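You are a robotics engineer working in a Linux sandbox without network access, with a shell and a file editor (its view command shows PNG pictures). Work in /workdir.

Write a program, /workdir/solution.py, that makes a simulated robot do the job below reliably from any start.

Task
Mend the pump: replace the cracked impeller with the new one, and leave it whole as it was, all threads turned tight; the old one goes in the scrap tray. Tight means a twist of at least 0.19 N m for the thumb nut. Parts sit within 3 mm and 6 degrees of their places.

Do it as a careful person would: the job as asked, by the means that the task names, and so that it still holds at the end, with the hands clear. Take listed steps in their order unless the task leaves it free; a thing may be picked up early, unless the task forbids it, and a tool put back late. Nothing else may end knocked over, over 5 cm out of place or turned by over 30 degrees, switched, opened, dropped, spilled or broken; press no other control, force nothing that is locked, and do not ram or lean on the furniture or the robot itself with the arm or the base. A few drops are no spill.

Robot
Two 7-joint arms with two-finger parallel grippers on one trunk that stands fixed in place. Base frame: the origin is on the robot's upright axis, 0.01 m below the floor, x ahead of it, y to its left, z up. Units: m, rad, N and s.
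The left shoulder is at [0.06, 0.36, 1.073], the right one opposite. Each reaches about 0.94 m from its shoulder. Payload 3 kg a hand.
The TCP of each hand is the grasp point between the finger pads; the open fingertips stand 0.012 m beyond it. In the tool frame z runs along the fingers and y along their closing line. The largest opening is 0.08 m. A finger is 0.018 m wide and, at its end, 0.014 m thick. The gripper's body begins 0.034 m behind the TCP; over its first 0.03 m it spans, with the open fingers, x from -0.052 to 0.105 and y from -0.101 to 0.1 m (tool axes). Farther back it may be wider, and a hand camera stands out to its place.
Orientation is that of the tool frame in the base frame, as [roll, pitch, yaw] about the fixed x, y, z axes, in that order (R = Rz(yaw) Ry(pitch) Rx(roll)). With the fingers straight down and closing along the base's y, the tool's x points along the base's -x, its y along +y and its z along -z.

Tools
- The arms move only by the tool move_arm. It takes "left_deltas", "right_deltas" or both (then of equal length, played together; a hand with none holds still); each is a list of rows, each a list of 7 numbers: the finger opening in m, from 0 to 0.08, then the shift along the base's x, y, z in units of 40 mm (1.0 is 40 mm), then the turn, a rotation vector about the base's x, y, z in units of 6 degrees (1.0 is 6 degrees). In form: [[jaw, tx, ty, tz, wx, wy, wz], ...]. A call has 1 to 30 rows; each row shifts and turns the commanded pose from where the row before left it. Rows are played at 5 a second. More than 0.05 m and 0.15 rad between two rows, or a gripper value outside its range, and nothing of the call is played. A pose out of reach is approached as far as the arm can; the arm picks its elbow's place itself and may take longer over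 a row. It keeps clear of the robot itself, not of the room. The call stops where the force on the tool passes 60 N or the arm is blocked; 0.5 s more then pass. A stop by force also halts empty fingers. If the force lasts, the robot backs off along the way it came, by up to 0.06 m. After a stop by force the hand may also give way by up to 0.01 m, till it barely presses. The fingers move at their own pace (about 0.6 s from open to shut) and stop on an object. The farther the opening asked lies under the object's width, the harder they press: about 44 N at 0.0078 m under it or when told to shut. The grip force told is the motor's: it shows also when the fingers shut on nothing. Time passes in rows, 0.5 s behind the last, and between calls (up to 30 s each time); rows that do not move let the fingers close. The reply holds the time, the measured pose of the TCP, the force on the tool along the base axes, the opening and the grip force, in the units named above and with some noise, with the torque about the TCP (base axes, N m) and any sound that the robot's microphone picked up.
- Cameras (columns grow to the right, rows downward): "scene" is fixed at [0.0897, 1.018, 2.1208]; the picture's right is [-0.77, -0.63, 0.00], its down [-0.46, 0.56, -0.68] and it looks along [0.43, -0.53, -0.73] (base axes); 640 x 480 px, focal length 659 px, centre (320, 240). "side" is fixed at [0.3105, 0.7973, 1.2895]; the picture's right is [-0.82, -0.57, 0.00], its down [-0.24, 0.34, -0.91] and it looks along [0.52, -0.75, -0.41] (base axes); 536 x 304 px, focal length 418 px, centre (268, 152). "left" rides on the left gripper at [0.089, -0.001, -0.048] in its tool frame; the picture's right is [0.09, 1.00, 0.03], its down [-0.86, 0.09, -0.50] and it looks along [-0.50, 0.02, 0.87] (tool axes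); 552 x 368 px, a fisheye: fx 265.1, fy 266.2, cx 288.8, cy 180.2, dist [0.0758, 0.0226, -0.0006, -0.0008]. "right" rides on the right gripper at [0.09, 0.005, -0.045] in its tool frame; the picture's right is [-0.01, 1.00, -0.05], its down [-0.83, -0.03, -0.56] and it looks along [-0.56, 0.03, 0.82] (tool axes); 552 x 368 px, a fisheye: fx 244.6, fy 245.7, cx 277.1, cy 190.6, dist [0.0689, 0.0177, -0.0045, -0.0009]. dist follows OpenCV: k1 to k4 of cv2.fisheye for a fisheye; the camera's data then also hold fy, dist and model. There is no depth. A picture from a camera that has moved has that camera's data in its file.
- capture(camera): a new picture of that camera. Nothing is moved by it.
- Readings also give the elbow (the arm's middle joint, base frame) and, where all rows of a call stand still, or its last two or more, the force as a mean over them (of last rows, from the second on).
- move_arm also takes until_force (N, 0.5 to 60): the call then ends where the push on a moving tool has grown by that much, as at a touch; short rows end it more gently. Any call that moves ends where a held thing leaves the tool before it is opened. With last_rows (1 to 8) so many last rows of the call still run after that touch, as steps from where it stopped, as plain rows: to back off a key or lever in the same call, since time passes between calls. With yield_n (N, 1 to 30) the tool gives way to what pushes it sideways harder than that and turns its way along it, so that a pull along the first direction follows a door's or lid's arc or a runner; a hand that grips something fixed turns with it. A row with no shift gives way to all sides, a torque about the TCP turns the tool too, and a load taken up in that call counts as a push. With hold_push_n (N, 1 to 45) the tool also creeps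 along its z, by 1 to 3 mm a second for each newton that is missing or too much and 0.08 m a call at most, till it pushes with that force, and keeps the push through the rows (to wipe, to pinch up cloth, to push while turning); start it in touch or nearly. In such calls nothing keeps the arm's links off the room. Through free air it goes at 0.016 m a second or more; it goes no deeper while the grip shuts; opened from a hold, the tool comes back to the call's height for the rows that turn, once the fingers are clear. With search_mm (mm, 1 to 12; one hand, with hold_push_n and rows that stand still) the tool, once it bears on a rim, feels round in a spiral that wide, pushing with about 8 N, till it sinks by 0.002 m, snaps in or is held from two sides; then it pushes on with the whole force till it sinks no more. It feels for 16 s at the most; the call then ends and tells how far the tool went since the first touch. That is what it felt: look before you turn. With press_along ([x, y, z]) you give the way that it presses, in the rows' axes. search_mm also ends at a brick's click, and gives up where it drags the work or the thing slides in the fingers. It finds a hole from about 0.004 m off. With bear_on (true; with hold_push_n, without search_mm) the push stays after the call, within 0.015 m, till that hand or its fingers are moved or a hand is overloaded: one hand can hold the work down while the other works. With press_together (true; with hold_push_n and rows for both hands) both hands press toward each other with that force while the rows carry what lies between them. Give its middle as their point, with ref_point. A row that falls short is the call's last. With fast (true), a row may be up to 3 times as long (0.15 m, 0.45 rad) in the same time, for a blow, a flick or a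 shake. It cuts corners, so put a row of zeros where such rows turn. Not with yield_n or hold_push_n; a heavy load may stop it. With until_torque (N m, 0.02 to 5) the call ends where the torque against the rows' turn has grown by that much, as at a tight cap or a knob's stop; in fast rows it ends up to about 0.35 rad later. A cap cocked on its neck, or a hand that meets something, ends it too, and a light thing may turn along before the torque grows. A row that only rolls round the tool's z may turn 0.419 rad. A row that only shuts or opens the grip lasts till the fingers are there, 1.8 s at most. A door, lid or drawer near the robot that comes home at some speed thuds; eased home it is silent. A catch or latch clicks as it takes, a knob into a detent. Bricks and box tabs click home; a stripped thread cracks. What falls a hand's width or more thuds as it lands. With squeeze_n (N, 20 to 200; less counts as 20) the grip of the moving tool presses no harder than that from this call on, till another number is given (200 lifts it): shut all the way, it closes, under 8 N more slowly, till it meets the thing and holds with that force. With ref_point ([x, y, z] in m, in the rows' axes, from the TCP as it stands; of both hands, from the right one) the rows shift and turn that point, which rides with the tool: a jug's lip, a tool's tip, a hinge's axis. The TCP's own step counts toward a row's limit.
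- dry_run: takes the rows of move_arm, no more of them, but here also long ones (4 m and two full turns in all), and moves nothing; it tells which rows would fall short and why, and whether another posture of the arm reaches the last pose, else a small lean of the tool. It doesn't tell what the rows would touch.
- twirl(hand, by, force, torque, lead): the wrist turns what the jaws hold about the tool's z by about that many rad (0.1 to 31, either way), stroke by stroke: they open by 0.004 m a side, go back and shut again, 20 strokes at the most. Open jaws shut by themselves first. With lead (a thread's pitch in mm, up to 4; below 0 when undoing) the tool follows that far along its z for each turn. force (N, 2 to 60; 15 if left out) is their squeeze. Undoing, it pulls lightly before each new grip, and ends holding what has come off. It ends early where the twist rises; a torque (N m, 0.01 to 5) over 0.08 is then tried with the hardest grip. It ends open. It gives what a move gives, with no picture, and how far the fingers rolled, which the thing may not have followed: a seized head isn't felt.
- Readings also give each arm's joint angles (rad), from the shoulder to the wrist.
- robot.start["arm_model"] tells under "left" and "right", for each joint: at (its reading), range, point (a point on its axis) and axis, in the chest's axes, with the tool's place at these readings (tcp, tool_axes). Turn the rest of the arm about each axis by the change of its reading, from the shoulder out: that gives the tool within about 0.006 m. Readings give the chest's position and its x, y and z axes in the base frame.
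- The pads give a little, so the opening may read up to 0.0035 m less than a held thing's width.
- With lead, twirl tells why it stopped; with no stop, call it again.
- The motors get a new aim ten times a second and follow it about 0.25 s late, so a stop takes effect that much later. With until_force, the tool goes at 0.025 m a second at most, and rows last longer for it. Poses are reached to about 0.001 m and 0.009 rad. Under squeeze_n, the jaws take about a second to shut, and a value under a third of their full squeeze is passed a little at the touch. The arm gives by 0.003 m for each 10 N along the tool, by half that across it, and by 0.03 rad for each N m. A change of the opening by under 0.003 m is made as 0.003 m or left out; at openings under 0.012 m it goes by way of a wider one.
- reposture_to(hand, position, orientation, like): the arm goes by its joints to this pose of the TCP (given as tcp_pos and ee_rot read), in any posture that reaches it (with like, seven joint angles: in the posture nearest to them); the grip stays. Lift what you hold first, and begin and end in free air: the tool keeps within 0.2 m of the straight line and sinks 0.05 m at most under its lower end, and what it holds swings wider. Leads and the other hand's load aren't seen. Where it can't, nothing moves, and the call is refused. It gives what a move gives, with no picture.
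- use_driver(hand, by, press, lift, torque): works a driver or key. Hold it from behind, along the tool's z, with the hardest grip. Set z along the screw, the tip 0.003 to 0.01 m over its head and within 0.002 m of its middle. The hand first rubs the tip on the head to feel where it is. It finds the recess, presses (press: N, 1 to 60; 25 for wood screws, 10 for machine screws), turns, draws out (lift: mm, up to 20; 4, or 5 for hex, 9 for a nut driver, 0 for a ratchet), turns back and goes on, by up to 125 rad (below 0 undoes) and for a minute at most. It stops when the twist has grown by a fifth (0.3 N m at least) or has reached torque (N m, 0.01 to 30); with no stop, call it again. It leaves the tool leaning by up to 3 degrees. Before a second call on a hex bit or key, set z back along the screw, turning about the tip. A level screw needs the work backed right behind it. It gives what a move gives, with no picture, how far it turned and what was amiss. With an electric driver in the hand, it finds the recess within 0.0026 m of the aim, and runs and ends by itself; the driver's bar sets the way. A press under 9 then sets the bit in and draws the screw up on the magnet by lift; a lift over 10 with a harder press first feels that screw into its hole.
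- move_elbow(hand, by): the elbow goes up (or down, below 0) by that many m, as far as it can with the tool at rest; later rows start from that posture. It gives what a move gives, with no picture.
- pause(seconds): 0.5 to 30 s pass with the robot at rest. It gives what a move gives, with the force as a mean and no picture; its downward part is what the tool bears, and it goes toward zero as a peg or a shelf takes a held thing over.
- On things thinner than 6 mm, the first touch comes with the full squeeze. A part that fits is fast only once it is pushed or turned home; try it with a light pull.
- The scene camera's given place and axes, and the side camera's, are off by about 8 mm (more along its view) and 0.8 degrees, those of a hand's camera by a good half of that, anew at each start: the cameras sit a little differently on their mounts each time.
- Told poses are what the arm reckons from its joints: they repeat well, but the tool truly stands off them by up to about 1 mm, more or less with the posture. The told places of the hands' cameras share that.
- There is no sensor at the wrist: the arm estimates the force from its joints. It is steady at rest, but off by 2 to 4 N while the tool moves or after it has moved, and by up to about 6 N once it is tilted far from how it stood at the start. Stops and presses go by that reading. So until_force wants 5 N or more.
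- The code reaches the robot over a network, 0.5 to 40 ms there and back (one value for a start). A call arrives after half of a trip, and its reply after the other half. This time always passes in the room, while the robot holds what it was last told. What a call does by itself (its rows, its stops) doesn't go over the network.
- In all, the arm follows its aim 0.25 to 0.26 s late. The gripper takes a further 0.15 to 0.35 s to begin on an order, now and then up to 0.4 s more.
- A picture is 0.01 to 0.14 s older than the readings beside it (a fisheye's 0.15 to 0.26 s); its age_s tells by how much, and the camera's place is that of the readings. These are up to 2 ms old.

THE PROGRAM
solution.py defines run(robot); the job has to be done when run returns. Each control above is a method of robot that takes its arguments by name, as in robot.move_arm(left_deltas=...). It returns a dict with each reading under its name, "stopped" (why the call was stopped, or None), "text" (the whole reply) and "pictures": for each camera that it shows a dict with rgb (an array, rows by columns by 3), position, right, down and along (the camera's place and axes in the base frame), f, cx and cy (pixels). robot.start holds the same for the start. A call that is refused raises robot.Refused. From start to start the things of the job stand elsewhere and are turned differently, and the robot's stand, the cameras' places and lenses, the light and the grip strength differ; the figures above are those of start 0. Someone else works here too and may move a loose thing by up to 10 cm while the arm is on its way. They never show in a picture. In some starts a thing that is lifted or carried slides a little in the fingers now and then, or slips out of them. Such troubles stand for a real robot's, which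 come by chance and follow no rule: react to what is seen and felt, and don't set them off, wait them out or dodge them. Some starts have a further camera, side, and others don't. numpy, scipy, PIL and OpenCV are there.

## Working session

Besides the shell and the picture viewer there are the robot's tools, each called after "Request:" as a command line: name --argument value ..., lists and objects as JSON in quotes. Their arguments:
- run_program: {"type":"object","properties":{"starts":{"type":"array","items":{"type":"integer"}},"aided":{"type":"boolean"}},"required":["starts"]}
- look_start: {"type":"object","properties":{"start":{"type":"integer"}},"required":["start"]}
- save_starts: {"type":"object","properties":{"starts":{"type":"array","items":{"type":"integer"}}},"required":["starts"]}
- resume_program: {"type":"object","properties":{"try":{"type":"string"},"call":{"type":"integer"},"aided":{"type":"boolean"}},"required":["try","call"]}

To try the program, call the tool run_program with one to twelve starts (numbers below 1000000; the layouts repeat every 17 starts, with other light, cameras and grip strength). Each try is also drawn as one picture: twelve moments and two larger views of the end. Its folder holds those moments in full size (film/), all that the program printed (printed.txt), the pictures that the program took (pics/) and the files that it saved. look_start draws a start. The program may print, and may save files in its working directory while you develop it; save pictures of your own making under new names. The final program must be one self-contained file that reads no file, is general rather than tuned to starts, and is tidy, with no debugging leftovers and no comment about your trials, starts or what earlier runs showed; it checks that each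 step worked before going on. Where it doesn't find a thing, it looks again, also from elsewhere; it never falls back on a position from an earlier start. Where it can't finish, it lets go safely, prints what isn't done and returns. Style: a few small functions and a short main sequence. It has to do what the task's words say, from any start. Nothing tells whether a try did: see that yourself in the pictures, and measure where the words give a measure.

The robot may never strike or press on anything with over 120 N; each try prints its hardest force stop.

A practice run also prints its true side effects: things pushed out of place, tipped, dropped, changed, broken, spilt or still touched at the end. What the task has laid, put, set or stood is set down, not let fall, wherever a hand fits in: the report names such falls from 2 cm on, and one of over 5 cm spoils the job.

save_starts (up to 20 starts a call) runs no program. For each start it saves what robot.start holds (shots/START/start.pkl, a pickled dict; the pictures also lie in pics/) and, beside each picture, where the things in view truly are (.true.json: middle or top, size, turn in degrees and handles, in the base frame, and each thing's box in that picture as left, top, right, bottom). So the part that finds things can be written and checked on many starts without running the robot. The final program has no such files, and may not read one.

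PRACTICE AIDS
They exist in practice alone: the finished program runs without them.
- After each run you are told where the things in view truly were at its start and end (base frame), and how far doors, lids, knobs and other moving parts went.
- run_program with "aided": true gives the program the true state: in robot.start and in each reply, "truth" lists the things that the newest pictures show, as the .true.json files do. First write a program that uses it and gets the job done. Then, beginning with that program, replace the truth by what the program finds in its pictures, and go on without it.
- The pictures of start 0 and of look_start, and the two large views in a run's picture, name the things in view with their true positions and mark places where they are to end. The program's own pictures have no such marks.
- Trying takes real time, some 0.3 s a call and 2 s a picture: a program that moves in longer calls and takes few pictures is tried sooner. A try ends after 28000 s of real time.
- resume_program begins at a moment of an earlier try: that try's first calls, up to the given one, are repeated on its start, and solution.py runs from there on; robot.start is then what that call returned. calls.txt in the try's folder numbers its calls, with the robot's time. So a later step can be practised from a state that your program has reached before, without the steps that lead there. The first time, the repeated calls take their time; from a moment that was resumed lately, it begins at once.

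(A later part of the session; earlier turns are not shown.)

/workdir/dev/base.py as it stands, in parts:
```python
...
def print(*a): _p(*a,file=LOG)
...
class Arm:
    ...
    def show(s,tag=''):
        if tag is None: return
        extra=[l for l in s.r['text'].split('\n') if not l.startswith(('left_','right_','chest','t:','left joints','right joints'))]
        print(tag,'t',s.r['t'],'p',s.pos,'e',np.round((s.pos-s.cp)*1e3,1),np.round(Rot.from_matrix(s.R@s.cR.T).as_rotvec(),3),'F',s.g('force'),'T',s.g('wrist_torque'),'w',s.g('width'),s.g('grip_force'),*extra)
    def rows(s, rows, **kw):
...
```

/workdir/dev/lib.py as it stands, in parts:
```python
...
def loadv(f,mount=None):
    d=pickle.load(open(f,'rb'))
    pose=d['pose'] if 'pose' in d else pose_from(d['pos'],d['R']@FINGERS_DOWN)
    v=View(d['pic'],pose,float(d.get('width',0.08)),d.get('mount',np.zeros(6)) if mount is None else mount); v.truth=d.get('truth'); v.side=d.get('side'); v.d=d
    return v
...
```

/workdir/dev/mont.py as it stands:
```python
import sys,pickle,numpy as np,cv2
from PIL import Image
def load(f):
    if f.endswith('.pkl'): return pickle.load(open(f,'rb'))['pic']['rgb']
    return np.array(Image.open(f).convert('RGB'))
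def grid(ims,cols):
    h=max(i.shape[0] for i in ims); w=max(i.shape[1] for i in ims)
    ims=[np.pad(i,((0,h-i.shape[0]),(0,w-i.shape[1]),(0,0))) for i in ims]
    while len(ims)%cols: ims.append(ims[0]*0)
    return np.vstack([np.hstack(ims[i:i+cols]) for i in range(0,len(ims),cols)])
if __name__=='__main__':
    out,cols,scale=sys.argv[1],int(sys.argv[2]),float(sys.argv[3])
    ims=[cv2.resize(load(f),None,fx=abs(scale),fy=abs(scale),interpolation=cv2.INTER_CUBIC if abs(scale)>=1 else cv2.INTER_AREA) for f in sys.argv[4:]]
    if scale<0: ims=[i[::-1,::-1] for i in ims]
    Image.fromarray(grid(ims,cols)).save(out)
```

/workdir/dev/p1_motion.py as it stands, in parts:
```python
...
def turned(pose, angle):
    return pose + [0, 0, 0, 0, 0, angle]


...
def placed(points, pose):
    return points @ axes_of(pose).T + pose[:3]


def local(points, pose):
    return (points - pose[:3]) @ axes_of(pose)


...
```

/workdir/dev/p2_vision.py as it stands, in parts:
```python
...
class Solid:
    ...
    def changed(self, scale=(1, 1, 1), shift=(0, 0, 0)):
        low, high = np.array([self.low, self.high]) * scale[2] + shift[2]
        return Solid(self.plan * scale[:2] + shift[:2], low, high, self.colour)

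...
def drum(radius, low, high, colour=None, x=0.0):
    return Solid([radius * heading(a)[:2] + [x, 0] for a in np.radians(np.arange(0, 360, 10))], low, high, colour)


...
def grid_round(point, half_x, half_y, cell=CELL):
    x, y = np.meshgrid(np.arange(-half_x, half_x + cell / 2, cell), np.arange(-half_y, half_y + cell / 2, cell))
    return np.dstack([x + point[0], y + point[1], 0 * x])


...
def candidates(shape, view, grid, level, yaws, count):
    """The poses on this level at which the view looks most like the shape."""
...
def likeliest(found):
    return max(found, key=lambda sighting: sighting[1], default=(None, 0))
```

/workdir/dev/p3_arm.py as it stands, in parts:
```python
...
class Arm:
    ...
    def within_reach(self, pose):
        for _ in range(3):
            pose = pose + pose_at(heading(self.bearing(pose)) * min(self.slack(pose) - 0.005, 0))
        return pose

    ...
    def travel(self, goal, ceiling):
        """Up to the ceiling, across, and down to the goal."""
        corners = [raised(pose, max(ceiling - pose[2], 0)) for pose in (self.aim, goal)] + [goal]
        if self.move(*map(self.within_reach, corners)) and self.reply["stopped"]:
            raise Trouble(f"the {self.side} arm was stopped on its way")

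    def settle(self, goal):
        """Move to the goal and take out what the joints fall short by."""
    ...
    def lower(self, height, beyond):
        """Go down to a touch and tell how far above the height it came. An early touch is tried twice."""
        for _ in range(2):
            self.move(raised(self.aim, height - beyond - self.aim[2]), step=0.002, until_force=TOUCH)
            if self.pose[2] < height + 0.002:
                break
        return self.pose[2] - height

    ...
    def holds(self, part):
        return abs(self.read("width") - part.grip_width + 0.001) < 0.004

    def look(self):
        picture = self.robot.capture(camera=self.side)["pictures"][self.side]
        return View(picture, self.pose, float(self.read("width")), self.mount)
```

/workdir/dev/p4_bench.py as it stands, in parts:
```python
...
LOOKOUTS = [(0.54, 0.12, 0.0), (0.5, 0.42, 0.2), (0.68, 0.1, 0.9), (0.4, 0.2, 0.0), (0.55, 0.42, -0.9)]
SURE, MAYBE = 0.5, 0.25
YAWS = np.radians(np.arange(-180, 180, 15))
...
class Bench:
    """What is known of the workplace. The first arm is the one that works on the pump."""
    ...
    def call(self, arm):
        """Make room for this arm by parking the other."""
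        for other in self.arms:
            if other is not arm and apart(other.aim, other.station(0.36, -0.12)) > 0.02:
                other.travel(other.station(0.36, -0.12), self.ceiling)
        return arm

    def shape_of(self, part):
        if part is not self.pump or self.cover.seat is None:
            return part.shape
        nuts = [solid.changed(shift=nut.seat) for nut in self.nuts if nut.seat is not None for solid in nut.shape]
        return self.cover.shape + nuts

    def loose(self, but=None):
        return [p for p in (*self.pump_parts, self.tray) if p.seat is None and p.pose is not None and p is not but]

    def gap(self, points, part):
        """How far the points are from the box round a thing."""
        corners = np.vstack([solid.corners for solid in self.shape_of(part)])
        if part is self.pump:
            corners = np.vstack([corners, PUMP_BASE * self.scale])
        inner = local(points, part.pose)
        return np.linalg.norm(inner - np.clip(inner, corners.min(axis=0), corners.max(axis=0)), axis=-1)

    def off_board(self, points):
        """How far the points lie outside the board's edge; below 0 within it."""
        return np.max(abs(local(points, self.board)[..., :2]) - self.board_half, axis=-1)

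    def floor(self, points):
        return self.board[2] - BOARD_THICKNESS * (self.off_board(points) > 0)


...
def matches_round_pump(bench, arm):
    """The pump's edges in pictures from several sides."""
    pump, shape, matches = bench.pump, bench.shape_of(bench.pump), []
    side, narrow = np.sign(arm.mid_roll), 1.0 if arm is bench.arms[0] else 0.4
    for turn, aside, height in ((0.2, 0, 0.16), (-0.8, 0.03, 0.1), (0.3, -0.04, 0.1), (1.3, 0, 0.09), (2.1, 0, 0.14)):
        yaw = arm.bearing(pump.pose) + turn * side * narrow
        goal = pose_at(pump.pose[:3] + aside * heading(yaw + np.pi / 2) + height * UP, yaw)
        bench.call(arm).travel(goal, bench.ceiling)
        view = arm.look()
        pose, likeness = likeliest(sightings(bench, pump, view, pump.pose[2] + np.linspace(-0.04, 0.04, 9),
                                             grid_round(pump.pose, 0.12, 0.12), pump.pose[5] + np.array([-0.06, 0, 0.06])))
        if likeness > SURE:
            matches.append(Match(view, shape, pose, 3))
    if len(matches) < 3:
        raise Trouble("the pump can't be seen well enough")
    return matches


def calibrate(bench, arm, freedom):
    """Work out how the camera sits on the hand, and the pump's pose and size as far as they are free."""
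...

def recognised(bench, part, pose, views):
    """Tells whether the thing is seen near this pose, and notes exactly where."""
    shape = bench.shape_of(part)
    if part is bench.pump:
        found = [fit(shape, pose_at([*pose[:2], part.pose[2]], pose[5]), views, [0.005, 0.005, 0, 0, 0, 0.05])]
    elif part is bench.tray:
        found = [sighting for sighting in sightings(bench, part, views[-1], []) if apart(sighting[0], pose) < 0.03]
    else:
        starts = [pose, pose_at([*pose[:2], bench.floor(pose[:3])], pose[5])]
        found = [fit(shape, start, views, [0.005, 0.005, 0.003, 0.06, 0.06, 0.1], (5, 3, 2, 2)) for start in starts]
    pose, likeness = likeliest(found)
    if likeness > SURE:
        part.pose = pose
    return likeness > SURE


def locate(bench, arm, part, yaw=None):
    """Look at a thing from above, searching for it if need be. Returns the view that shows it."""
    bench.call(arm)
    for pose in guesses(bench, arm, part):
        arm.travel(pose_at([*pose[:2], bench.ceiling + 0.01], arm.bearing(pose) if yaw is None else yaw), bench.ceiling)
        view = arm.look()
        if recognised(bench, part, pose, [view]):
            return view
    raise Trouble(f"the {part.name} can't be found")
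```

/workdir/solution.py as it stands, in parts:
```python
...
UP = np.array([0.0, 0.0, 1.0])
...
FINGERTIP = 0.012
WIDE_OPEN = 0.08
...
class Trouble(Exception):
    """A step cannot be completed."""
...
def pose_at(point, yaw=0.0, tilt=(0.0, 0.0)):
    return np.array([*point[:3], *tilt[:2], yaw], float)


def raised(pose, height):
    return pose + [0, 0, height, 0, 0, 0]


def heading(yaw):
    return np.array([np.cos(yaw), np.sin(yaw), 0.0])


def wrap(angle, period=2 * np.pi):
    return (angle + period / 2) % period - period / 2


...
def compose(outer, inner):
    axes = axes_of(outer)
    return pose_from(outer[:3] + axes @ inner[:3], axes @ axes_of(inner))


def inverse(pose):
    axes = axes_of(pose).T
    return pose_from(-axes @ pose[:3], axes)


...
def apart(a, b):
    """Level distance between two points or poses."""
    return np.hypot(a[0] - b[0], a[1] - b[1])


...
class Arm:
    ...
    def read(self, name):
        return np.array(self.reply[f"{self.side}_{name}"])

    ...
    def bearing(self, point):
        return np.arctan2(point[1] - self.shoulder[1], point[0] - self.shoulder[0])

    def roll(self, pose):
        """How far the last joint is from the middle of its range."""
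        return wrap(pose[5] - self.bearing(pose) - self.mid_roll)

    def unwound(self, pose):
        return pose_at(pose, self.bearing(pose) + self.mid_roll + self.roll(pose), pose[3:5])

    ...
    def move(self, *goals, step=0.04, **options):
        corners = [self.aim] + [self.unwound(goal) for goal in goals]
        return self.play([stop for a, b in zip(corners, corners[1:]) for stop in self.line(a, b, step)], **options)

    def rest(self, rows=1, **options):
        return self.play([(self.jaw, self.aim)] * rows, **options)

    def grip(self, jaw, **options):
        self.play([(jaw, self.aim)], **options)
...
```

```bash
cd /workdir && python - <<'E'
s=open('dev/p4_bench.py').read()
def sub(a,b,new):
    global s
    i=s.index(a); j=s.index(b,i); s=s[:i]+new+s[j:]
sub("def recognised(","def locate(",'''def postures(bench, part, pose, view):
    """Other ways in which a thing near this pose may rest."""
    level = bench.board[2] - BOARD_THICKNESS / 4
    for middle in candidates(part.shape, view, grid_round(pose, 0.06, 0.06), level, [pose[5]], 1):
        yield from (pose_at(middle, pose[5], tilt) for tilt in [0 * UP] + [0.25 * heading(yaw) for yaw in YAWS[::4]])


def recognised(bench, part, pose, views):
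    """Tells whether the thing is seen near this pose, and notes exactly where."""
    shape = bench.shape_of(part)
    if part is bench.pump:
        found = [fit(shape, pose_at([*pose[:2], part.pose[2]], pose[5]), views, [0.005, 0.005, 0, 0, 0, 0.05])]
    elif part is bench.tray:
        found = [sighting for sighting in sightings(bench, part, views[-1], []) if apart(sighting[0], pose) < 0.03]
    else:
        freedom = [0.005, 0.005, 0.003, 0.06, 0.06, 0.1]
        found = [fit(shape, pose, views, freedom)]
        if found[0][1] < CERTAIN:
            found += [fit(shape, start, views, freedom, (5, 3, 2, 2)) for start in postures(bench, part, pose, views[-1])]
    pose, likeness = likeliest(found)
    if likeness > SURE:
        part.pose = pose
    return likeness > SURE


''')
s=s.replace("SURE, MAYBE = 0.5, 0.25","CERTAIN, SURE, MAYBE = 0.68, 0.5, 0.25")
open('dev/p4_bench.py','w').write(s)
E
cat > dev/p5_handling.py <<'E'


# ---------------------------------------------------------------- choosing hand poses

LEANS = np.radians([0, 20, 33, 43])
IMPOSSIBLE = 100
HAND = np.array([*product((-0.035, 0.01, 0.052), np.linspace(-0.101, 0.101, 7), (0.034, 0.08)),
                 *product((-0.105, -0.07), (-0.04, 0, 0.04), (0.034,)),
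                 *product((-0.05, 0.05), (-0.05, 0.05), (0.13, 0.2))])


def awkwardness(bench, arm, pose, part):
    """The cost of holding a loose part at this pose: by reach, wrist range and room for the hand."""
    fingers = np.array([[0, side * (part.grip_width / 2 + 0.024), -FINGERTIP] for side in (-1, 1)])
    points = placed(np.vstack([HAND, fingers]), pose)
    body = points[:len(HAND)]
    room = min(bench.gap(points, bench.pump).min(), body[:, 2].min() - bench.board[2],
               *(bench.gap(body if other is bench.tray else points, other).min() + 0.005 for other in bench.loose(part)))
    on_board = local(body, bench.board)
    overhang = max(on_board[:, 0].max() - bench.board_half[0], abs(on_board[:, 1]).max() - bench.board_half[1], 0)
    return (IMPOSSIBLE * (arm.slack(pose) < 0.006 or abs(arm.roll(pose)) > 2.6 or room < 0.004)
            + 200 * max(0.025 - arm.slack(pose), 0) + 200 * max(0.025 - room, 0) + 600 * overhang ** 2
            + 0.3 * abs(wrap(pose[5] - arm.bearing(pose))))


def grasp(part, yaw, lean):
    """The hand's pose relative to the part. It leans about its closing line, with the camera on top."""
    return compose(pose_at((part.grip_height + 0.002 * abs(lean)) * UP, yaw), pose_at(0 * UP, 0, [0, lean]))


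def easiest(bench, arm, part, poses):
    """(cost, pose) of the least awkward among these hand poses."""
    return min(((awkwardness(bench, arm, pose, part), pose) for pose in poses),
               key=lambda choice: choice[0], default=(IMPOSSIBLE, None))


def easiest_grasp(bench, arm, part, places, lean):
    yaws = YAWS if part.round else YAWS[abs(YAWS - np.pi / 2) < 1.1]
    return easiest(bench, arm, part, (compose(place, grasp(part, yaw, lean)) for place in places for yaw in yaws))


def free_places(bench, part, arms):
    """Clear places to put a part: near the pump, in easy reach of these arms, and best on the board."""
    points = grid_round(bench.board[:3] - [0.08, 0, 0], bench.board_half[0] + 0.08, bench.board_half[1], 0.01).reshape(-1, 3)
    outside, from_pump = bench.off_board(points), bench.gap(points + bench.pump.pose[2] * UP, bench.pump)
    points[:, 2] = bench.floor(points)
    cost = abs(from_pump - part.radius - 0.07) + 0.1 * (outside > 0) + 0.3 * abs(points[:, 1] - bench.pump.pose[1])
    cost += sum(3 * np.maximum(apart(points.T, arm.shoulder) - 0.72, 0) for arm in arms)
    cost += 2 * np.maximum(outside + 0.05 + part.radius / 2, 0) * (outside < 0)
    cost[(abs(outside) < part.radius + 0.004) | (from_pump < part.radius + 0.03)] = np.inf
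    for other in bench.loose(but=part):
        cost[bench.gap(points, other) < part.radius + 0.04] = np.inf
    places = []
    while len(places) < 4 and np.isfinite(cost.min()):
        places.append(pose_at(points[cost.argmin()], bench.board[5] - np.pi / 2))
        cost[apart(points.T, places[-1]) < 0.035] = np.inf
    return places


def tray_places(bench, part):
    play = np.maximum(bench.tray.shape[0].plan[2] - part.radius - 0.012, 0)
    return [compose(bench.tray.pose, pose_at([*play * corner, TRAY_FLOOR])) for corner in product((0, -1, 1), repeat=2)]


def way(bench, part, places, arms):
    """The arm and the least lean of its hand with which the part can be taken to one of the places."""
    for lean, arm in product(LEANS if places else LEANS[:1], arms):
        if all(easiest_grasp(bench, arm, part, each, lean)[0] < IMPOSSIBLE for each in ([part.pose], places) if each):
            return arm, lean
    return None


# ---------------------------------------------------------------- picking up and setting down

def check_hold(arm):
    """See that the load is still in the fingers, and how it sits there."""
    part = arm.load
    if not arm.holds(part):
        arm.load, part.pose = None, None
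        raise Trouble(f"the {part.name} slipped out")
    view = arm.look()
    expected = compose(arm.pose, arm.hold)
    found = [fit(part.shape, expected, [view], [0.002, 0.002, 0.0005, 0.01, 0.01, 0.05], (6, 4, 3, 2, 2))]
    pose, likeness = likeliest(found)
    if likeness < MAYBE:
        raise Trouble(f"the {part.name} sits badly in the fingers")
    arm.hold = compose(inverse(arm.pose), pose)


def close_on(arm, part, pose):
    """Come down round the part from just above it, and grip it."""
    arm.settle(raised(pose, arm.aim[2] - pose[2]))
    if arm.lower(pose[2], 0) > 0.003:
        raise Trouble(f"the fingers don't get round the {part.name}")
    arm.settle(pose)
    arm.grip(0)
    if not arm.holds(part):
        raise Trouble(f"the {part.name} isn't between the fingers")
    arm.hold = compose(inverse(arm.pose), part.pose)


def lift(arm, part, height):
    arm.load, part.seat = part, None
    arm.move(raised(arm.aim, height), step=0.006)
    check_hold(arm)


def pick_up(bench, part, arm, lean):
    if not arm.mount.any():
        calibrate(bench, arm, [0.001, 0.001, 0.001, 0, 0, 0.01, 0, 0, 0])
    arm.jaw = WIDE_OPEN
    first_view = locate(bench, arm, part)
    cost, pose = easiest_grasp(bench, arm, part, [part.pose], lean)
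    if cost >= IMPOSSIBLE:
        raise Trouble(f"the {part.name} is out of reach")
    chosen = compose(inverse(part.pose), pose)
    arm.jaw = part.grip_width + 0.018
    arm.travel(raised(pose, 0.035), bench.ceiling)
    if not recognised(bench, part, part.pose, [first_view, arm.look()]):
        raise Trouble(f"the {part.name} has moved")
    close_on(arm, part, compose(part.pose, chosen))
    lift(arm, part, 0.012)


def set_down(bench, arm, places):
    """Lower the load on to the easiest of the places till it is felt to stand, and let go."""
    part, chosen = arm.load, inverse(arm.hold)
    turns = YAWS if part.round else YAWS[abs(YAWS) < 0.6]
    for place in [[place] for place in places] + [places]:
        cost, pose = easiest(bench, arm, part, (compose(turned(each, yaw), chosen) for each in place for yaw in turns))
        if cost < 2:
            break
    if cost >= IMPOSSIBLE:
        raise Trouble(f"the place for the {part.name} is out of reach")
    arm.travel(raised(pose, 0.04), bench.ceiling)
    check_hold(arm)
    if arm.lower(pose[2], 0.014) > 0.008:
        raise Trouble(f"something is in the way of the {part.name}")
    part.pose = compose(arm.pose, arm.hold)
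    release(arm, part)


def release(arm, part):
    arm.load = None
    arm.grip(part.grip_width + 0.014)
    arm.move(arm.within_reach(raised(arm.aim, 0.03)), step=0.01)


def fetch(bench, part, places, arms):
    """Have one of the arms take a loose part so that it can reach one of the places; with none, from straight above.

    Where no grasp will do, the part is first brought to where both arms reach it well.
    """
    if not way(bench, part, places, arms):
        between = free_places(bench, part, bench.arms)
        relay = way(bench, part, between, bench.arms)
        if not relay:
            part.pose = None
            raise Trouble(f"the {part.name} is out of reach")
        pick_up(bench, part, *relay)
        set_down(bench, relay[0], between)
    arm, lean = way(bench, part, places, arms) or (None, 0)
    if arm is None:
        raise Trouble(f"the place for the {part.name} is out of reach")
    pick_up(bench, part, arm, lean)
    return arm
E
cat > dev/p6_job.py <<'E'


# ---------------------------------------------------------------- threads

PITCH, THREAD_LENGTH, TIGHT = 0.001, 0.006, 0.19
SWING = 0.82  # either way; farther, the fingers would meet the cover's tube
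RISE = PITCH * SWING / np.pi  # of one stroke
UNDO, DO_UP = 1, -1


def nut_yaw(bench, arm):
    """The hand's yaw at which the fingers close across the line of the studs."""
    return min((arm.unwound(turned(bench.pump.pose, half)) for half in (0, np.pi)), key=lambda p: abs(arm.roll(p)))[5]


def regrip_rows(nut, middle, way):
    """Open, swing back and shut again."""
    rows = [(nut.grip_width + 0.007, turned(middle, way * angle)) for angle in np.linspace(SWING, -SWING, 5)]
    return rows + [(0, rows[-1][1])]


def spin(arm, nut, middle, way, squeeze):
    """Three strokes that follow the thread. Returns the new pose of the hand at mid-stroke."""
    rows = []
    for _ in range(3):
        rows += regrip_rows(nut, middle, way)
        middle = raised(middle, way * RISE)
        rows += [(0, pose) for pose in np.linspace(rows[-1][1], turned(middle, way * SWING), 5)[1:]]
    if arm.play(rows, squeeze_n=squeeze) or not arm.holds(nut):
        raise Trouble("the fingers lost the nut")
    return middle


def comes_free(arm):
    """Try a light pull; a nut that follows it is lifted off its stud."""
    aim, height = arm.aim, arm.pose[2]
    arm.move(raised(aim, 0.003), step=0.002)
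    if arm.pose[2] - height > 0.0018 and not arm.move(raised(aim, 0.01), step=0.002, until_force=TOUCH + 2):
        return True
    arm.move(aim, step=0.002)
    return False


def unscrew(arm, nut):
    middle = turned(arm.aim, -SWING)
    for _ in range(16):
        middle = spin(arm, nut, middle, UNDO, HARDEST)
        if comes_free(arm):
            return
    raise Trouble("a nut doesn't come off")


def screw_tight(arm, nut, middle, travel):
    """Run the nut down lightly, then turn it in small steps till it resists with a good margin over tight."""
    idle = []
    for _ in range(int(travel / (3 * RISE))):
        middle = spin(arm, nut, middle, DO_UP, 30)
        idle.append(arm.read("wrist_torque")[2])
    best, firm = 0, 0
    for stroke in range(14):
        arm.play(regrip_rows(nut, middle, DO_UP), squeeze_n=HARDEST)
        middle, twists = raised(middle, -RISE * (stroke < 4)), []
        for pose in np.linspace(arm.aim, turned(middle, -SWING), 11)[1:]:
            arm.play([(0, pose)])
            twists.append(arm.read("wrist_torque")[2] - np.median(idle))
            best = max(best, sum(twists[-5:]) / 5)
            if best > 1.7 * TIGHT:
                return
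        firm += np.mean(twists) > TIGHT
        if firm == 3:
            return
    if best < 1.2 * TIGHT:
        raise Trouble("a nut doesn't turn tight")


# ---------------------------------------------------------------- steps

def look_at_pump(bench, seat, yaw):
    """Locate the pump anew from above a seat. Returns the view and the seat's pose."""
    arm, pump = bench.call(bench.arms[0]), bench.pump
    for _ in range(2):
        above = placed(seat, pump.pose)[:2] + 0.01 * heading(yaw())[:2]
        arm.travel(pose_at([*above, bench.ceiling + 0.01], yaw()), bench.ceiling)
        view = arm.look()
        if arm.load:
            view.blinds += [(solid, compose(arm.pose, arm.hold)) for solid in arm.load.shape]
        if recognised(bench, pump, pump.pose, [view]):
            return view, compose(pump.pose, pose_at(seat))
        locate(bench, arm, pump)
    raise Trouble("the pump can't be seen well enough")


def working_yaw(bench, part):
    if part in bench.nuts:
        return nut_yaw(bench, bench.arms[0]) + SWING
    return bench.pump.pose[5] + np.pi / 2


def seen_seated(bench, part):
    """Tells whether a mounted part shows in its seat, and notes exactly where."""
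    bench.arms[0].jaw = WIDE_OPEN
    view, seat = look_at_pump(bench, part.seat, lambda: working_yaw(bench, part))
    part.pose, likeness = fit(part.shape, seat, [view], [0.001, 0.001, 0.0003, 0, 0, 0.02], (4, 3, 2))
    return likeness > SURE and apart(part.pose, seat) < 0.002


def take_off(bench, part):
    """Take a part off the pump; it stays in the hand."""
    arm = bench.arms[0]
    if not seen_seated(bench, part):
        raise Trouble(f"the {part.name} isn't seen in its seat")
    pose = pose_at(part.pose[:3] + part.grip_height * UP, working_yaw(bench, part))
    arm.jaw = part.grip_width + 0.008
    arm.travel(raised(pose, 0.03), bench.ceiling)
    close_on(arm, part, pose)
    if part in bench.nuts:
        unscrew(arm, part)
    lift(arm, part, 0.01 if part in bench.nuts else 0.026)


def put_aside(bench, part):
    if part.seat is not None:
        take_off(bench, part)
        set_down(bench, bench.arms[0], free_places(bench, part, bench.arms[:1]))
    locate(bench, bench.arms[0], part)


def scrap(bench, part):
    arm = bench.arms[0]
    if part.seat is not None:
        take_off(bench, part)
        if easiest_grasp(bench, arm, part, tray_places(bench, part), 0)[0] >= IMPOSSIBLE:
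            set_down(bench, arm, free_places(bench, part, bench.arms))
    else:
        locate(bench, arm, part)
    if not arm.load:
        arm = fetch(bench, part, tray_places(bench, part), bench.arms)
    locate(bench, arm, bench.tray)
    set_down(bench, arm, tray_places(bench, part))


def insert(arm, part, seat, entry):
    """Put the load down in its seat, past a stud or shaft that it meets at the entry height above it."""
    pose = compose(seat, inverse(arm.hold))
    arm.settle(raised(pose, entry + 0.005))
    if arm.lower(pose[2], 0.004) > entry / 2:
        arm.play([(0, arm.aim)] * 3, hold_push_n=8, search_mm=3)
        if arm.lower(pose[2], 0.004) > entry / 2:
            arm.move(raised(arm.aim, 0.01), step=0.003)
            raise Trouble(f"the {part.name} doesn't go into its seat")


def put_on(bench, part, seat):
    """Fetch a loose part and put it in its seat; the fingers stay shut on it."""
    arm, is_nut = bench.arms[0], part in bench.nuts
    locate(bench, arm, part)
    fetch(bench, part, [], [arm])
    view, goal = look_at_pump(bench, seat, lambda: working_yaw(bench, part) if part.round else bench.pump.pose[5] - arm.hold[5])
    check_hold(arm)
    if is_nut:
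        stud = drum(0.0029, 0, STUD_HEIGHT - PLATE_HEIGHT - 0.0007).changed(bench.scale)
        goal = raised(fit([stud], goal, [view], [0.0007, 0.0007], (3, 2, 2))[0], THREAD_LENGTH)
    if part.round:
        goal[5] = compose(arm.pose, arm.hold)[5]
    insert(arm, part, goal, 0.007 if is_nut else STUD_HEIGHT)
    arm.load, part.seat = None, seat


def mount(bench, part, seat):
    arm = bench.arms[0]
    if part.seat is None:
        put_on(bench, part, seat)
        if part in bench.nuts:
            middle = arm.unwound(pose_at(compose(arm.pose, arm.hold)[:3] + part.grip_height * UP, nut_yaw(bench, arm)))
            arm.move(turned(middle, -SWING))
            screw_tight(arm, part, middle, THREAD_LENGTH)
            arm.grip(part.grip_width + 0.007)
            arm.move(raised(arm.aim, 0.03), step=0.01)
        else:
            release(arm, part)
    if not seen_seated(bench, part):
        raise Trouble(f"the {part.name} isn't seen in its seat")


def shift_pump(bench, shift):
    """Lift the closed pump a little by its tube and move it."""
    arm, cover = bench.arms[0], bench.cover
    if np.linalg.norm(shift) < 0.003:
        return
    seen_seated(bench, cover)
    pose = pose_at(cover.pose[:3] + cover.grip_height * UP, nut_yaw(bench, arm))
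    arm.jaw = cover.grip_width + 0.014
    arm.travel(raised(pose, 0.03), bench.ceiling)
    close_on(arm, cover, pose)
    arm.move(raised(arm.aim, 0.009), raised(arm.aim + pose_at(shift), 0.009), step=0.004)
    arm.move(raised(arm.aim, -0.009), step=0.002)
    bench.pump.pose = bench.pump.pose + pose_at(shift)
    release(arm, cover)


def shift_into_reach(bench):
    """How the pump has to move for the arm to work on both nuts without being stretched straight."""
    arm = bench.arms[0]
    slack = min(arm.slack(pose_at(placed(nut.seat + 0.05 * UP, bench.pump.pose))) for nut in bench.nuts)
    return heading(arm.bearing(bench.pump.pose)) * (slack - 0.03) * (slack < 0.018)


def free_hands(bench):
    """Set down what is held, open the fingers and rise clear."""
    for arm in bench.arms:
        for skip in range(3):
            if arm.load:
                try:
                    set_down(bench, arm, free_places(bench, arm.load, [arm])[skip:])
                except Trouble as trouble:
                    print(f"Trouble: {trouble}.")
        if not arm.load:
            arm.grip(min(float(arm.read("width")) + 0.008, WIDE_OPEN))
        arm.move(arm.within_reach(raised(arm.aim, max(bench.ceiling - arm.aim[2], 0))), step=0.01)


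def persist(step, bench, *arguments):
    """Do a step; after a trouble, free the hands and take it up again."""
    for tries_left in reversed(range(3)):
        try:
            return step(bench, *arguments)
        except Trouble as trouble:
            print(f"Trouble: {trouble}.")
            free_hands(bench)
            if not tries_left:
                raise


def run(robot):
    bench = Bench(robot)
    try:
        persist(take_stock, bench)
        seats = {part: part.seat for part in bench.pump_parts}
        shift = shift_into_reach(bench)
        persist(shift_pump, bench, shift)
        for part in (*bench.nuts, bench.cover):
            persist(put_aside, bench, part)
        persist(scrap, bench, bench.old)
        persist(mount, bench, bench.new, seats[bench.old])
        for part in (bench.cover, *bench.nuts):
            persist(mount, bench, part, seats[part])
        persist(shift_pump, bench, -shift)
        bench.call(None)
        print("The pump is mended.")
    except Trouble as trouble:
        print(f"Not done: {trouble}.")
E
cat > dev/tail.py <<'E'


# ================================================================ DEV ONLY
import pickle as _pk, time as _tm, traceback as _tb
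np.set_printoptions(precision=4, suppress=True, linewidth=200)
_S = dict(depth=0, n=0, calls=0, t=0, truth=None, log=None, bench=None)
def _log(*a):
    if _S['log'] is None: _S['log'] = open('log.txt', 'w', buffering=1)
    print('%4d %6.1f ' % (_S['calls'], _S['t']) + ' ' * _S['depth'], *a, file=_S['log'])
def _f(x):
    if isinstance(x, Part): return x.name
    if isinstance(x, Arm): return x.side
    if isinstance(x, View): return 'v%d' % x.n
    if isinstance(x, np.ndarray) and x.shape == (6,): return '[%.1f %.1f %.1f | %.1f %.1f %.1f]' % (*x[:3] * 1e3, *np.degrees(x[3:]))
    if isinstance(x, np.ndarray) and x.shape == (3,): return '[%.1f %.1f %.1f]' % tuple(x * 1e3)
    if isinstance(x, (float, np.floating)): return '%.4g' % x
    if isinstance(x, (tuple, list)): return '(' + ' '.join(_f(y) for y in x[:4]) + ')' if x and not isinstance(x[0], Solid) else ''
    if isinstance(x, (Bench, np.ndarray)) or callable(x): return ''
    return str(x)
def _trace(owner, name, leaf=False, nargs=9):
    g = globals() if owner is None else None
    if g is not None and name not in g: return
    f = g[name] if g is not None else getattr(owner, name)
    def w(*a, **k):
        for x in a:
            if isinstance(x, Bench): _S['bench'] = x
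        head = name + ' ' + ' '.join(filter(None, map(_f, a[:nargs])))
        if not leaf: _log(head)
        _S['depth'] += 1
        try: r = f(*a, **k)
        except Trouble as e:
            if not getattr(e, 'told', 0): _log('!! TROUBLE', e); e.told = 1
            raise
        finally: _S['depth'] -= 1
        if leaf: _log(head, '->', _f(r))
        return r
    if g is not None: g[name] = w
    else: setattr(owner, name, w)
for _n in 'take_stock survey calibrate feel_height locate pick_up set_down fetch take_off put_aside scrap insert put_on mount shift_pump free_hands unscrew screw_tight close_on check_hold seen_seated look_at_pump set_upright turn_over'.split(): _trace(None, _n)
for _n in 'way free_places comes_free recognised'.split(): _trace(None, _n, True)
_trace(Arm, 'lower', True)
_fit, _sight = fit, sightings
def fit(shape, pose, views, *a, **k):
    r = _fit(shape, pose, views, *a, **k)
    if not _S.get('quiet'): _log('fit', _f(views), _f(r[0]), 'd', _f(r[0][:3] - pose[:3]), 'L %.2f' % r[1])
    return r
def sightings(bench, part, view, *a, **k):
    _S['quiet'] = 1; r = _sight(bench, part, view, *a, **k); _S['quiet'] = 0
    _log('sightings', part.name, _f(view), _f(r[:2])); return r
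_look = Arm.look
def _look2(self):
    v = _look(self); _S['n'] += 1; v.n = _S['n']; b = _S['bench']
    state = b and dict(scale=b.scale, board=b.board, half=b.board_half, parts=[(p.name, p.pose, p.seat) for p in (b.pump, b.tray, *b.pump_parts)], load=self.load and self.load.name, hold=self.hold)
    pic = dict(v.picture); pic['rgb'] = None; pic['png'] = cv2.imencode('.png', v.picture['rgb'])[1]
    _pk.dump(dict(pic=pic, truth=_S['truth'], pose=v.hand, side=self.side, width=float(self.read('width')), mount=self.mount, state=state), open('v%03d.pkl' % v.n, 'wb'))
    return v
Arm.look = _look2
class _Robot:
    def __init__(self, r): self.r, self.start, self.Refused, self.seen = r, r.start, r.Refused, {}
    def capture(self, **k):
        _S['calls'] += 1; r = self.r.capture(**k); _S['truth'] = r.get('truth')
        for t in r.get('truth') or []:
            c = np.array(t.get('centre', t.get('top'))); old = self.seen.setdefault((t['name'], 'top' in t), [])
            if not any(np.linalg.norm(c - o) < 0.0016 and abs(t.get('tilt', 0) - q) < 2 for o, q in old[-3:]) and 'leaflet' not in t['name'] and 'board' not in t['name']:
                old.append((c, t.get('tilt', 0))); _log('  TRUE', t['name'], c * 1e3, 'foot', t.get('foot_top_z', [0])[0], 'yaw', t['yaw'], 'tilt', t.get('tilt'))
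        return r
    def move_arm(self, **k):
        _S['calls'] += 1; r = self.r.move_arm(**k); _S['t'] = r['t']; s = 'left' if 'left_deltas' in k else 'right'
        extra = [l for l in r['text'].split('\n') if l and not l.startswith(('left_', 'right_', 't:', 'chest'))]
        _log('  .', s[0], len(k[s + '_deltas']), *['%s=%s' % (a[:7], b) for a, b in k.items() if 'deltas' not in a], _f(np.array(r[s + '_tcp_pos'])), 'F', np.array(r[s + '_force']), 'Tz', r[s + '_wrist_torque'][2], 'w %.1f' % (r[s + '_width'] * 1e3), r[s + '_grip_force'], ' / '.join(extra)[:260])
        return r
_run = run
def run(robot):
    try: _run(_Robot(robot))
    except Exception: _log(_tb.format_exc()); raise
    _log('END cpu %.0f' % _tm.process_time())
E
cat > dev/build.sh <<'E'
#!/bin/bash
# build.sh [final]
cd /workdir; cat dev/p[0-9]_*.py > solution.py
[ "$1" = final ] || cat dev/tail.py $1 >> solution.py
python -c "import solution" && wc -l solution.py
E
chmod +x dev/build.sh; dev/build.sh
python - <<'E'
s=open('/workdir/dev/lib.py').read()
s=s.replace("    pose=d['pose'] if","    if d['pic']['rgb'] is None: d['pic']['rgb']=cv2.imdecode(d['pic']['png'],1)\n    pose=d['pose'] if")
open('/workdir/dev/lib.py','w').write(s)
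s=open('/workdir/dev/mont.py').read()
s=s.replace("    if f.endswith('.pkl'): return pickle.load(open(f,'rb'))['pic']['rgb']","    if f.endswith('.pkl'):\n        p=pickle.load(open(f,'rb'))['pic']; return p['rgb'] if p['rgb'] is not None else cv2.imdecode(p['png'],1)")
open('/workdir/dev/mont.py','w').write(s)
E
df -h /workdir | tail -1
```

```text
1173 solution.py
/dev/vda        252G  2.0G   80G   3% /
```

Request:
run_program --starts '[1,2,4,8]' --aided true

```text
start 1: the program crashed; ended at 62 s after 29 calls; force stops 0; side effects: none; picture: runs/011_start1/film.png
truly, at the start (base frame, m): drain pump middle [0.704, 0.273, 0.847], turned -51.0 degrees; new impeller middle [0.649, 0.066, 0.816], turned 11.0 degrees; pump cover middle [0.7, 0.269, 0.896], turned -51.0 degrees; thumb nut middle [0.667, 0.31, 0.891], turned -51.0 degrees; thumb nut middle [0.732, 0.228, 0.891], turned -51.0 degrees; scrap tray top [0.748, 0.051, 0.802], turned -86.0 degrees; scrap tray middle [0.748, 0.051, 0.811], turned -86.0 degrees; blue work board middle [0.676, 0.241, 0.794], turned -80.0 degrees
truly, at the end (base frame, m): drain pump middle [0.704, 0.273, 0.847], turned -51.0 degrees; new impeller middle [0.649, 0.066, 0.816], turned 11.0 degrees; pump cover middle [0.7, 0.269, 0.896], turned -51.0 degrees; thumb nut middle [0.667, 0.31, 0.891], turned -51.0 degrees; thumb nut middle [0.732, 0.228, 0.891], turned -51.0 degrees; scrap tray top [0.748, 0.051, 0.802], turned -86.0 degrees; blue work board middle [0.676, 0.241, 0.794], turned -80.0 degrees; drain pump leaflet middle [0.927, 0.389, 0.922], turned -81.0 degrees; scrap tray middle [0.748, 0.051, 0.811], turned -86.0 degrees; orange t-shirt middle [0.684, 0.736, 0.824], its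 own corners (two of the hem, then the upper outer ends) [[0.705, 0.66, 0.794], [0.682, 0.729, 0.794], [0.769, 0.805, 0.794], [0.62, 0.666, 0.794]], the middle of its top edge [0.688, 0.823, 0.798], 21% lying open
Traceback (most recent call last):
  File "solution.py", line 1171, in run
    try: _run(_Robot(robot))
         ~~~~^^^^^^^^^^^^^^^
  File "solution.py", line 1088, in run
    persist(put_aside, bench, part)
    ~~~~~~~^^^^^^^^^^^^^^^^^^^^^^^^
  File "solution.py", line 1072, in persist
    return step(bench, *arguments)
  File "solution.py", line 1127, in w
    try: r = f(*a, **k)
             ~^^^^^^^^^
  File "solution.py", line 969, in put_aside
    take_off(bench, part)
    ~~~~~~~~^^^^^^^^^^^^^
  File "solution.py", line 1127, in w
    try: r = f(*a, **k)
             ~^^^^^^^^^
  File "solution.py", line 956, in take_off
    if not seen_seated(bench, part):
           ~~~~~~~~~~~^^^^^^^^^^^^^
  File "solution.py", line 1127, in w
    try: r = f(*a, **k)
             ~^^^^^^^^^
  File "solution.py", line 948, in seen_seated
    view, seat = look_at_pump(bench, part.seat, lambda: working_yaw(bench, part))
                 ~~~~~~~~~~~~^^^^^^^^^^^^^^^^^^^^^^^^^^^^^^^^^^^^^^^^^^^^^^^^^^^^
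  File "solution.py", line 1127, in w
    try: r = f(*a, **k)
             ~^^^^^^^^^
  File "solution.py", line 930, in look_at_pump
    view = arm.look()
  File "solution.py", line 1149, in _look2
    v = _look(self); _S['n'] += 1; v.n = _S['n']; b = _S['bench']
  File "solution.py", line 429, in look
    picture = self.robot.capture(camera=self.side)["pictures"][self.side]
              ~~~~~~~~~~~~~~~~~~^^^^^^^^^^^^^^^^^^
  File "solution.py", line 1162, in capture
    old.append((c, t.get('tilt', 0))); _log('  TRUE', t['name'], c * 1e3, 'foot', t.get('foot_top_z', [0])[0], 'yaw', t['yaw'], 'tilt', t.get('tilt'))
                                                                                                                      ~^^^^^^^
KeyError: 'yaw'

start 2: the program crashed; ended at 174 s after 64 calls; force stops 0; side effects: dp nut0 is still touched; picture: runs/011_start2/film.png
truly, at the start (base frame, m): drain pump middle [0.804, 0.262, 0.837], turned -119.0 degrees; new impeller middle [0.655, 0.153, 0.796], turned 49.0 degrees; pump cover middle [0.8, 0.264, 0.886], turned -119.0 degrees; thumb nut middle [0.823, 0.307, 0.881], turned -119.0 degrees; thumb nut middle [0.776, 0.221, 0.881], turned -119.0 degrees; scrap tray top [0.91, 0.036, 0.792], turned 116.0 degrees
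truly, at the end (base frame, m): drain pump middle [0.805, 0.263, 0.837], turned -118.0 degrees; new impeller middle [0.655, 0.153, 0.796], turned 49.0 degrees; pump cover middle [0.8, 0.265, 0.886], turned -118.0 degrees; thumb nut middle [0.823, 0.308, 0.906], turned -16.0 degrees; thumb nut middle [0.777, 0.222, 0.881], turned -118.0 degrees; scrap tray top [0.91, 0.036, 0.792], turned 116.0 degrees; blue work board middle [0.811, 0.233, 0.783], turned -78.0 degrees; scrap tray middle [0.91, 0.036, 0.8], turned 116.0 degrees; drain pump leaflet middle [1.148, 0.201, 0.911], turned -89.0 degrees; orange t-shirt middle [0.838, 0.738, 0.814], its own corners (two of the hem, then the upper outer ends) [[0.858, 0.662, 0.784], [0.836, 0.731, 0.784], [0.925, 0.806, 0.783], [0.774, 0.669, 0.783]], the middle of its top edge [0.844, 0.825, 0.787], 20% lying open; wash basin middle [0.848, 0.737, 0.809], turned 12.0 degrees
Traceback (most recent call last):
  File "solution.py", line 1171, in run
    try: _run(_Robot(robot))
         ~~~~^^^^^^^^^^^^^^^
  File "solution.py", line 1088, in run
    persist(put_aside, bench, part)
    ~~~~~~~^^^^^^^^^^^^^^^^^^^^^^^^
  File "solution.py", line 1072, in persist
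    return step(bench, *arguments)
  File "solution.py", line 1127, in w
    try: r = f(*a, **k)
             ~^^^^^^^^^
  File "solution.py", line 969, in put_aside
    take_off(bench, part)
    ~~~~~~~~^^^^^^^^^^^^^
  File "solution.py", line 1127, in w
    try: r = f(*a, **k)
             ~^^^^^^^^^
  File "solution.py", line 964, in take_off
    lift(arm, part, 0.01 if part in bench.nuts else 0.026)
    ~~~~^^^^^^^^^^^^^^^^^^^^^^^^^^^^^^^^^^^^^^^^^^^^^^^^^^
  File "solution.py", line 785, in lift
    check_hold(arm)
    ~~~~~~~~~~^^^^^
  File "solution.py", line 1127, in w
    try: r = f(*a, **k)
             ~^^^^^^^^^
  File "solution.py", line 761, in check_hold
    view = arm.look()
  File "solution.py", line 1149, in _look2
    v = _look(self); _S['n'] += 1; v.n = _S['n']; b = _S['bench']
  File "solution.py", line 429, in look
    picture = self.robot.capture(camera=self.side)["pictures"][self.side]
              ~~~~~~~~~~~~~~~~~~^^^^^^^^^^^^^^^^^^
  File "solution.py", line 1162, in capture
    old.append((c, t.get('tilt', 0))); _log('  TRUE', t['name'], c * 1e3, 'foot', t.get('foot_top_z', [0])[0], 'yaw', t['yaw'], 'tilt', t.get('tilt'))
                                                                                                                      ~^^^^^^^
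KeyError: 'yaw'

start 4: the program crashed; ended at 92 s after 45 calls; force stops 0; side effects: none; picture: runs/011_start4/film.png
truly, at the start (base frame, m): drain pump middle [0.793, 0.087, 0.828], turned -70.0 degrees; new impeller middle [0.745, -0.125, 0.796], turned 33.0 degrees; pump cover middle [0.788, 0.085, 0.878], turned -70.0 degrees; thumb nut middle [0.77, 0.133, 0.873], turned -70.0 degrees; thumb nut middle [0.805, 0.038, 0.873], turned -70.0 degrees; scrap tray top [0.841, -0.166, 0.782], turned -92.0 degrees; scrap tray middle [0.841, -0.166, 0.79], turned -92.0 degrees
truly, at the end (base frame, m): drain pump middle [0.758, 0.1, 0.828], turned -70.0 degrees; new impeller middle [0.745, -0.125, 0.796], turned 33.0 degrees; pump cover middle [0.753, 0.098, 0.878], turned -70.0 degrees; thumb nut middle [0.736, 0.146, 0.873], turned -70.0 degrees; thumb nut middle [0.771, 0.051, 0.873], turned -70.0 degrees; scrap tray top [0.841, -0.166, 0.782], turned -92.0 degrees; blue work board middle [0.812, 0.032, 0.773], turned -94.0 degrees; drain pump leaflet middle [1.091, 0.116, 0.901], turned -94.0 degrees; scrap tray middle [0.841, -0.166, 0.79], turned -92.0 degrees; orange t-shirt middle [0.949, 0.506, 0.804], its own corners (two of the hem, then the upper outer ends) [[0.949, 0.426, 0.774], [0.945, 0.499, 0.774], [1.05, 0.55, 0.773], [0.869, 0.455, 0.773]], the middle of its top edge [0.976, 0.588, 0.777], 20% lying open; wash basin middle [0.958, 0.502, 0.798], turned -3.0 degrees
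Traceback (most recent call last):
  File "solution.py", line 1171, in run
    try: _run(_Robot(robot))
         ~~~~^^^^^^^^^^^^^^^
  File "solution.py", line 1088, in run
    persist(put_aside, bench, part)
    ~~~~~~~^^^^^^^^^^^^^^^^^^^^^^^^
  File "solution.py", line 1072, in persist
    return step(bench, *arguments)
  File "solution.py", line 1127, in w
    try: r = f(*a, **k)
             ~^^^^^^^^^
  File "solution.py", line 969, in put_aside
    take_off(bench, part)
    ~~~~~~~~^^^^^^^^^^^^^
  File "solution.py", line 1127, in w
    try: r = f(*a, **k)
             ~^^^^^^^^^
  File "solution.py", line 956, in take_off
    if not seen_seated(bench, part):
           ~~~~~~~~~~~^^^^^^^^^^^^^
  File "solution.py", line 1127, in w
    try: r = f(*a, **k)
             ~^^^^^^^^^
  File "solution.py", line 948, in seen_seated
    view, seat = look_at_pump(bench, part.seat, lambda: working_yaw(bench, part))
                 ~~~~~~~~~~~~^^^^^^^^^^^^^^^^^^^^^^^^^^^^^^^^^^^^^^^^^^^^^^^^^^^^
  File "solution.py", line 1127, in w
    try: r = f(*a, **k)
             ~^^^^^^^^^
  File "solution.py", line 930, in look_at_pump
    view = arm.look()
  File "solution.py", line 1149, in _look2
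    v = _look(self); _S['n'] += 1; v.n = _S['n']; b = _S['bench']
  File "solution.py", line 429, in look
    picture = self.robot.capture(camera=self.side)["pictures"][self.side]
              ~~~~~~~~~~~~~~~~~~^^^^^^^^^^^^^^^^^^
  File "solution.py", line 1162, in capture
    old.append((c, t.get('tilt', 0))); _log('  TRUE', t['name'], c * 1e3, 'foot', t.get('foot_top_z', [0])[0], 'yaw', t['yaw'], 'tilt', t.get('tilt'))
                                                                                                                      ~^^^^^^^
KeyError: 'yaw'

start 8: the program ran to its end; ended at 324 s after 148 calls; force stops 0; side effects: none; picture: runs/011_start8/film.png
truly, at the start (base frame, m): drain pump middle [0.787, -0.102, 0.844], turned -65.0 degrees; new impeller middle [0.692, -0.247, 0.812], turned -80.0 degrees; pump cover middle [0.782, -0.105, 0.893], turned -65.0 degrees; thumb nut middle [0.759, -0.055, 0.888], turned -65.0 degrees; thumb nut middle [0.805, -0.155, 0.888], turned -65.0 degrees; scrap tray top [0.812, -0.29, 0.797], turned 50.0 degrees; blue work board middle [0.795, -0.08, 0.789], turned -99.0 degrees
truly, at the end (base frame, m): drain pump middle [0.788, -0.102, 0.844], turned -65.0 degrees; new impeller middle [0.692, -0.247, 0.812], turned -80.0 degrees; pump cover middle [0.782, -0.104, 0.893], turned -65.0 degrees; thumb nut middle [0.727, -0.068, 0.888], turned -93.0 degrees; thumb nut middle [0.805, -0.154, 0.888], turned -65.0 degrees; scrap tray top [0.812, -0.29, 0.797], turned 50.0 degrees; blue work board middle [0.795, -0.08, 0.789], turned -99.0 degrees; scrap tray middle [0.812, -0.29, 0.805], turned 50.0 degrees; drain pump leaflet middle [1.076, -0.098, 0.917], turned -98.0 degrees
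Trouble: the right arm was stopped on its way.
Trouble: the nut slipped out.
Trouble: the nut can't be found.
Trouble: the nut can't be found.
Not done: the nut can't be found.
```

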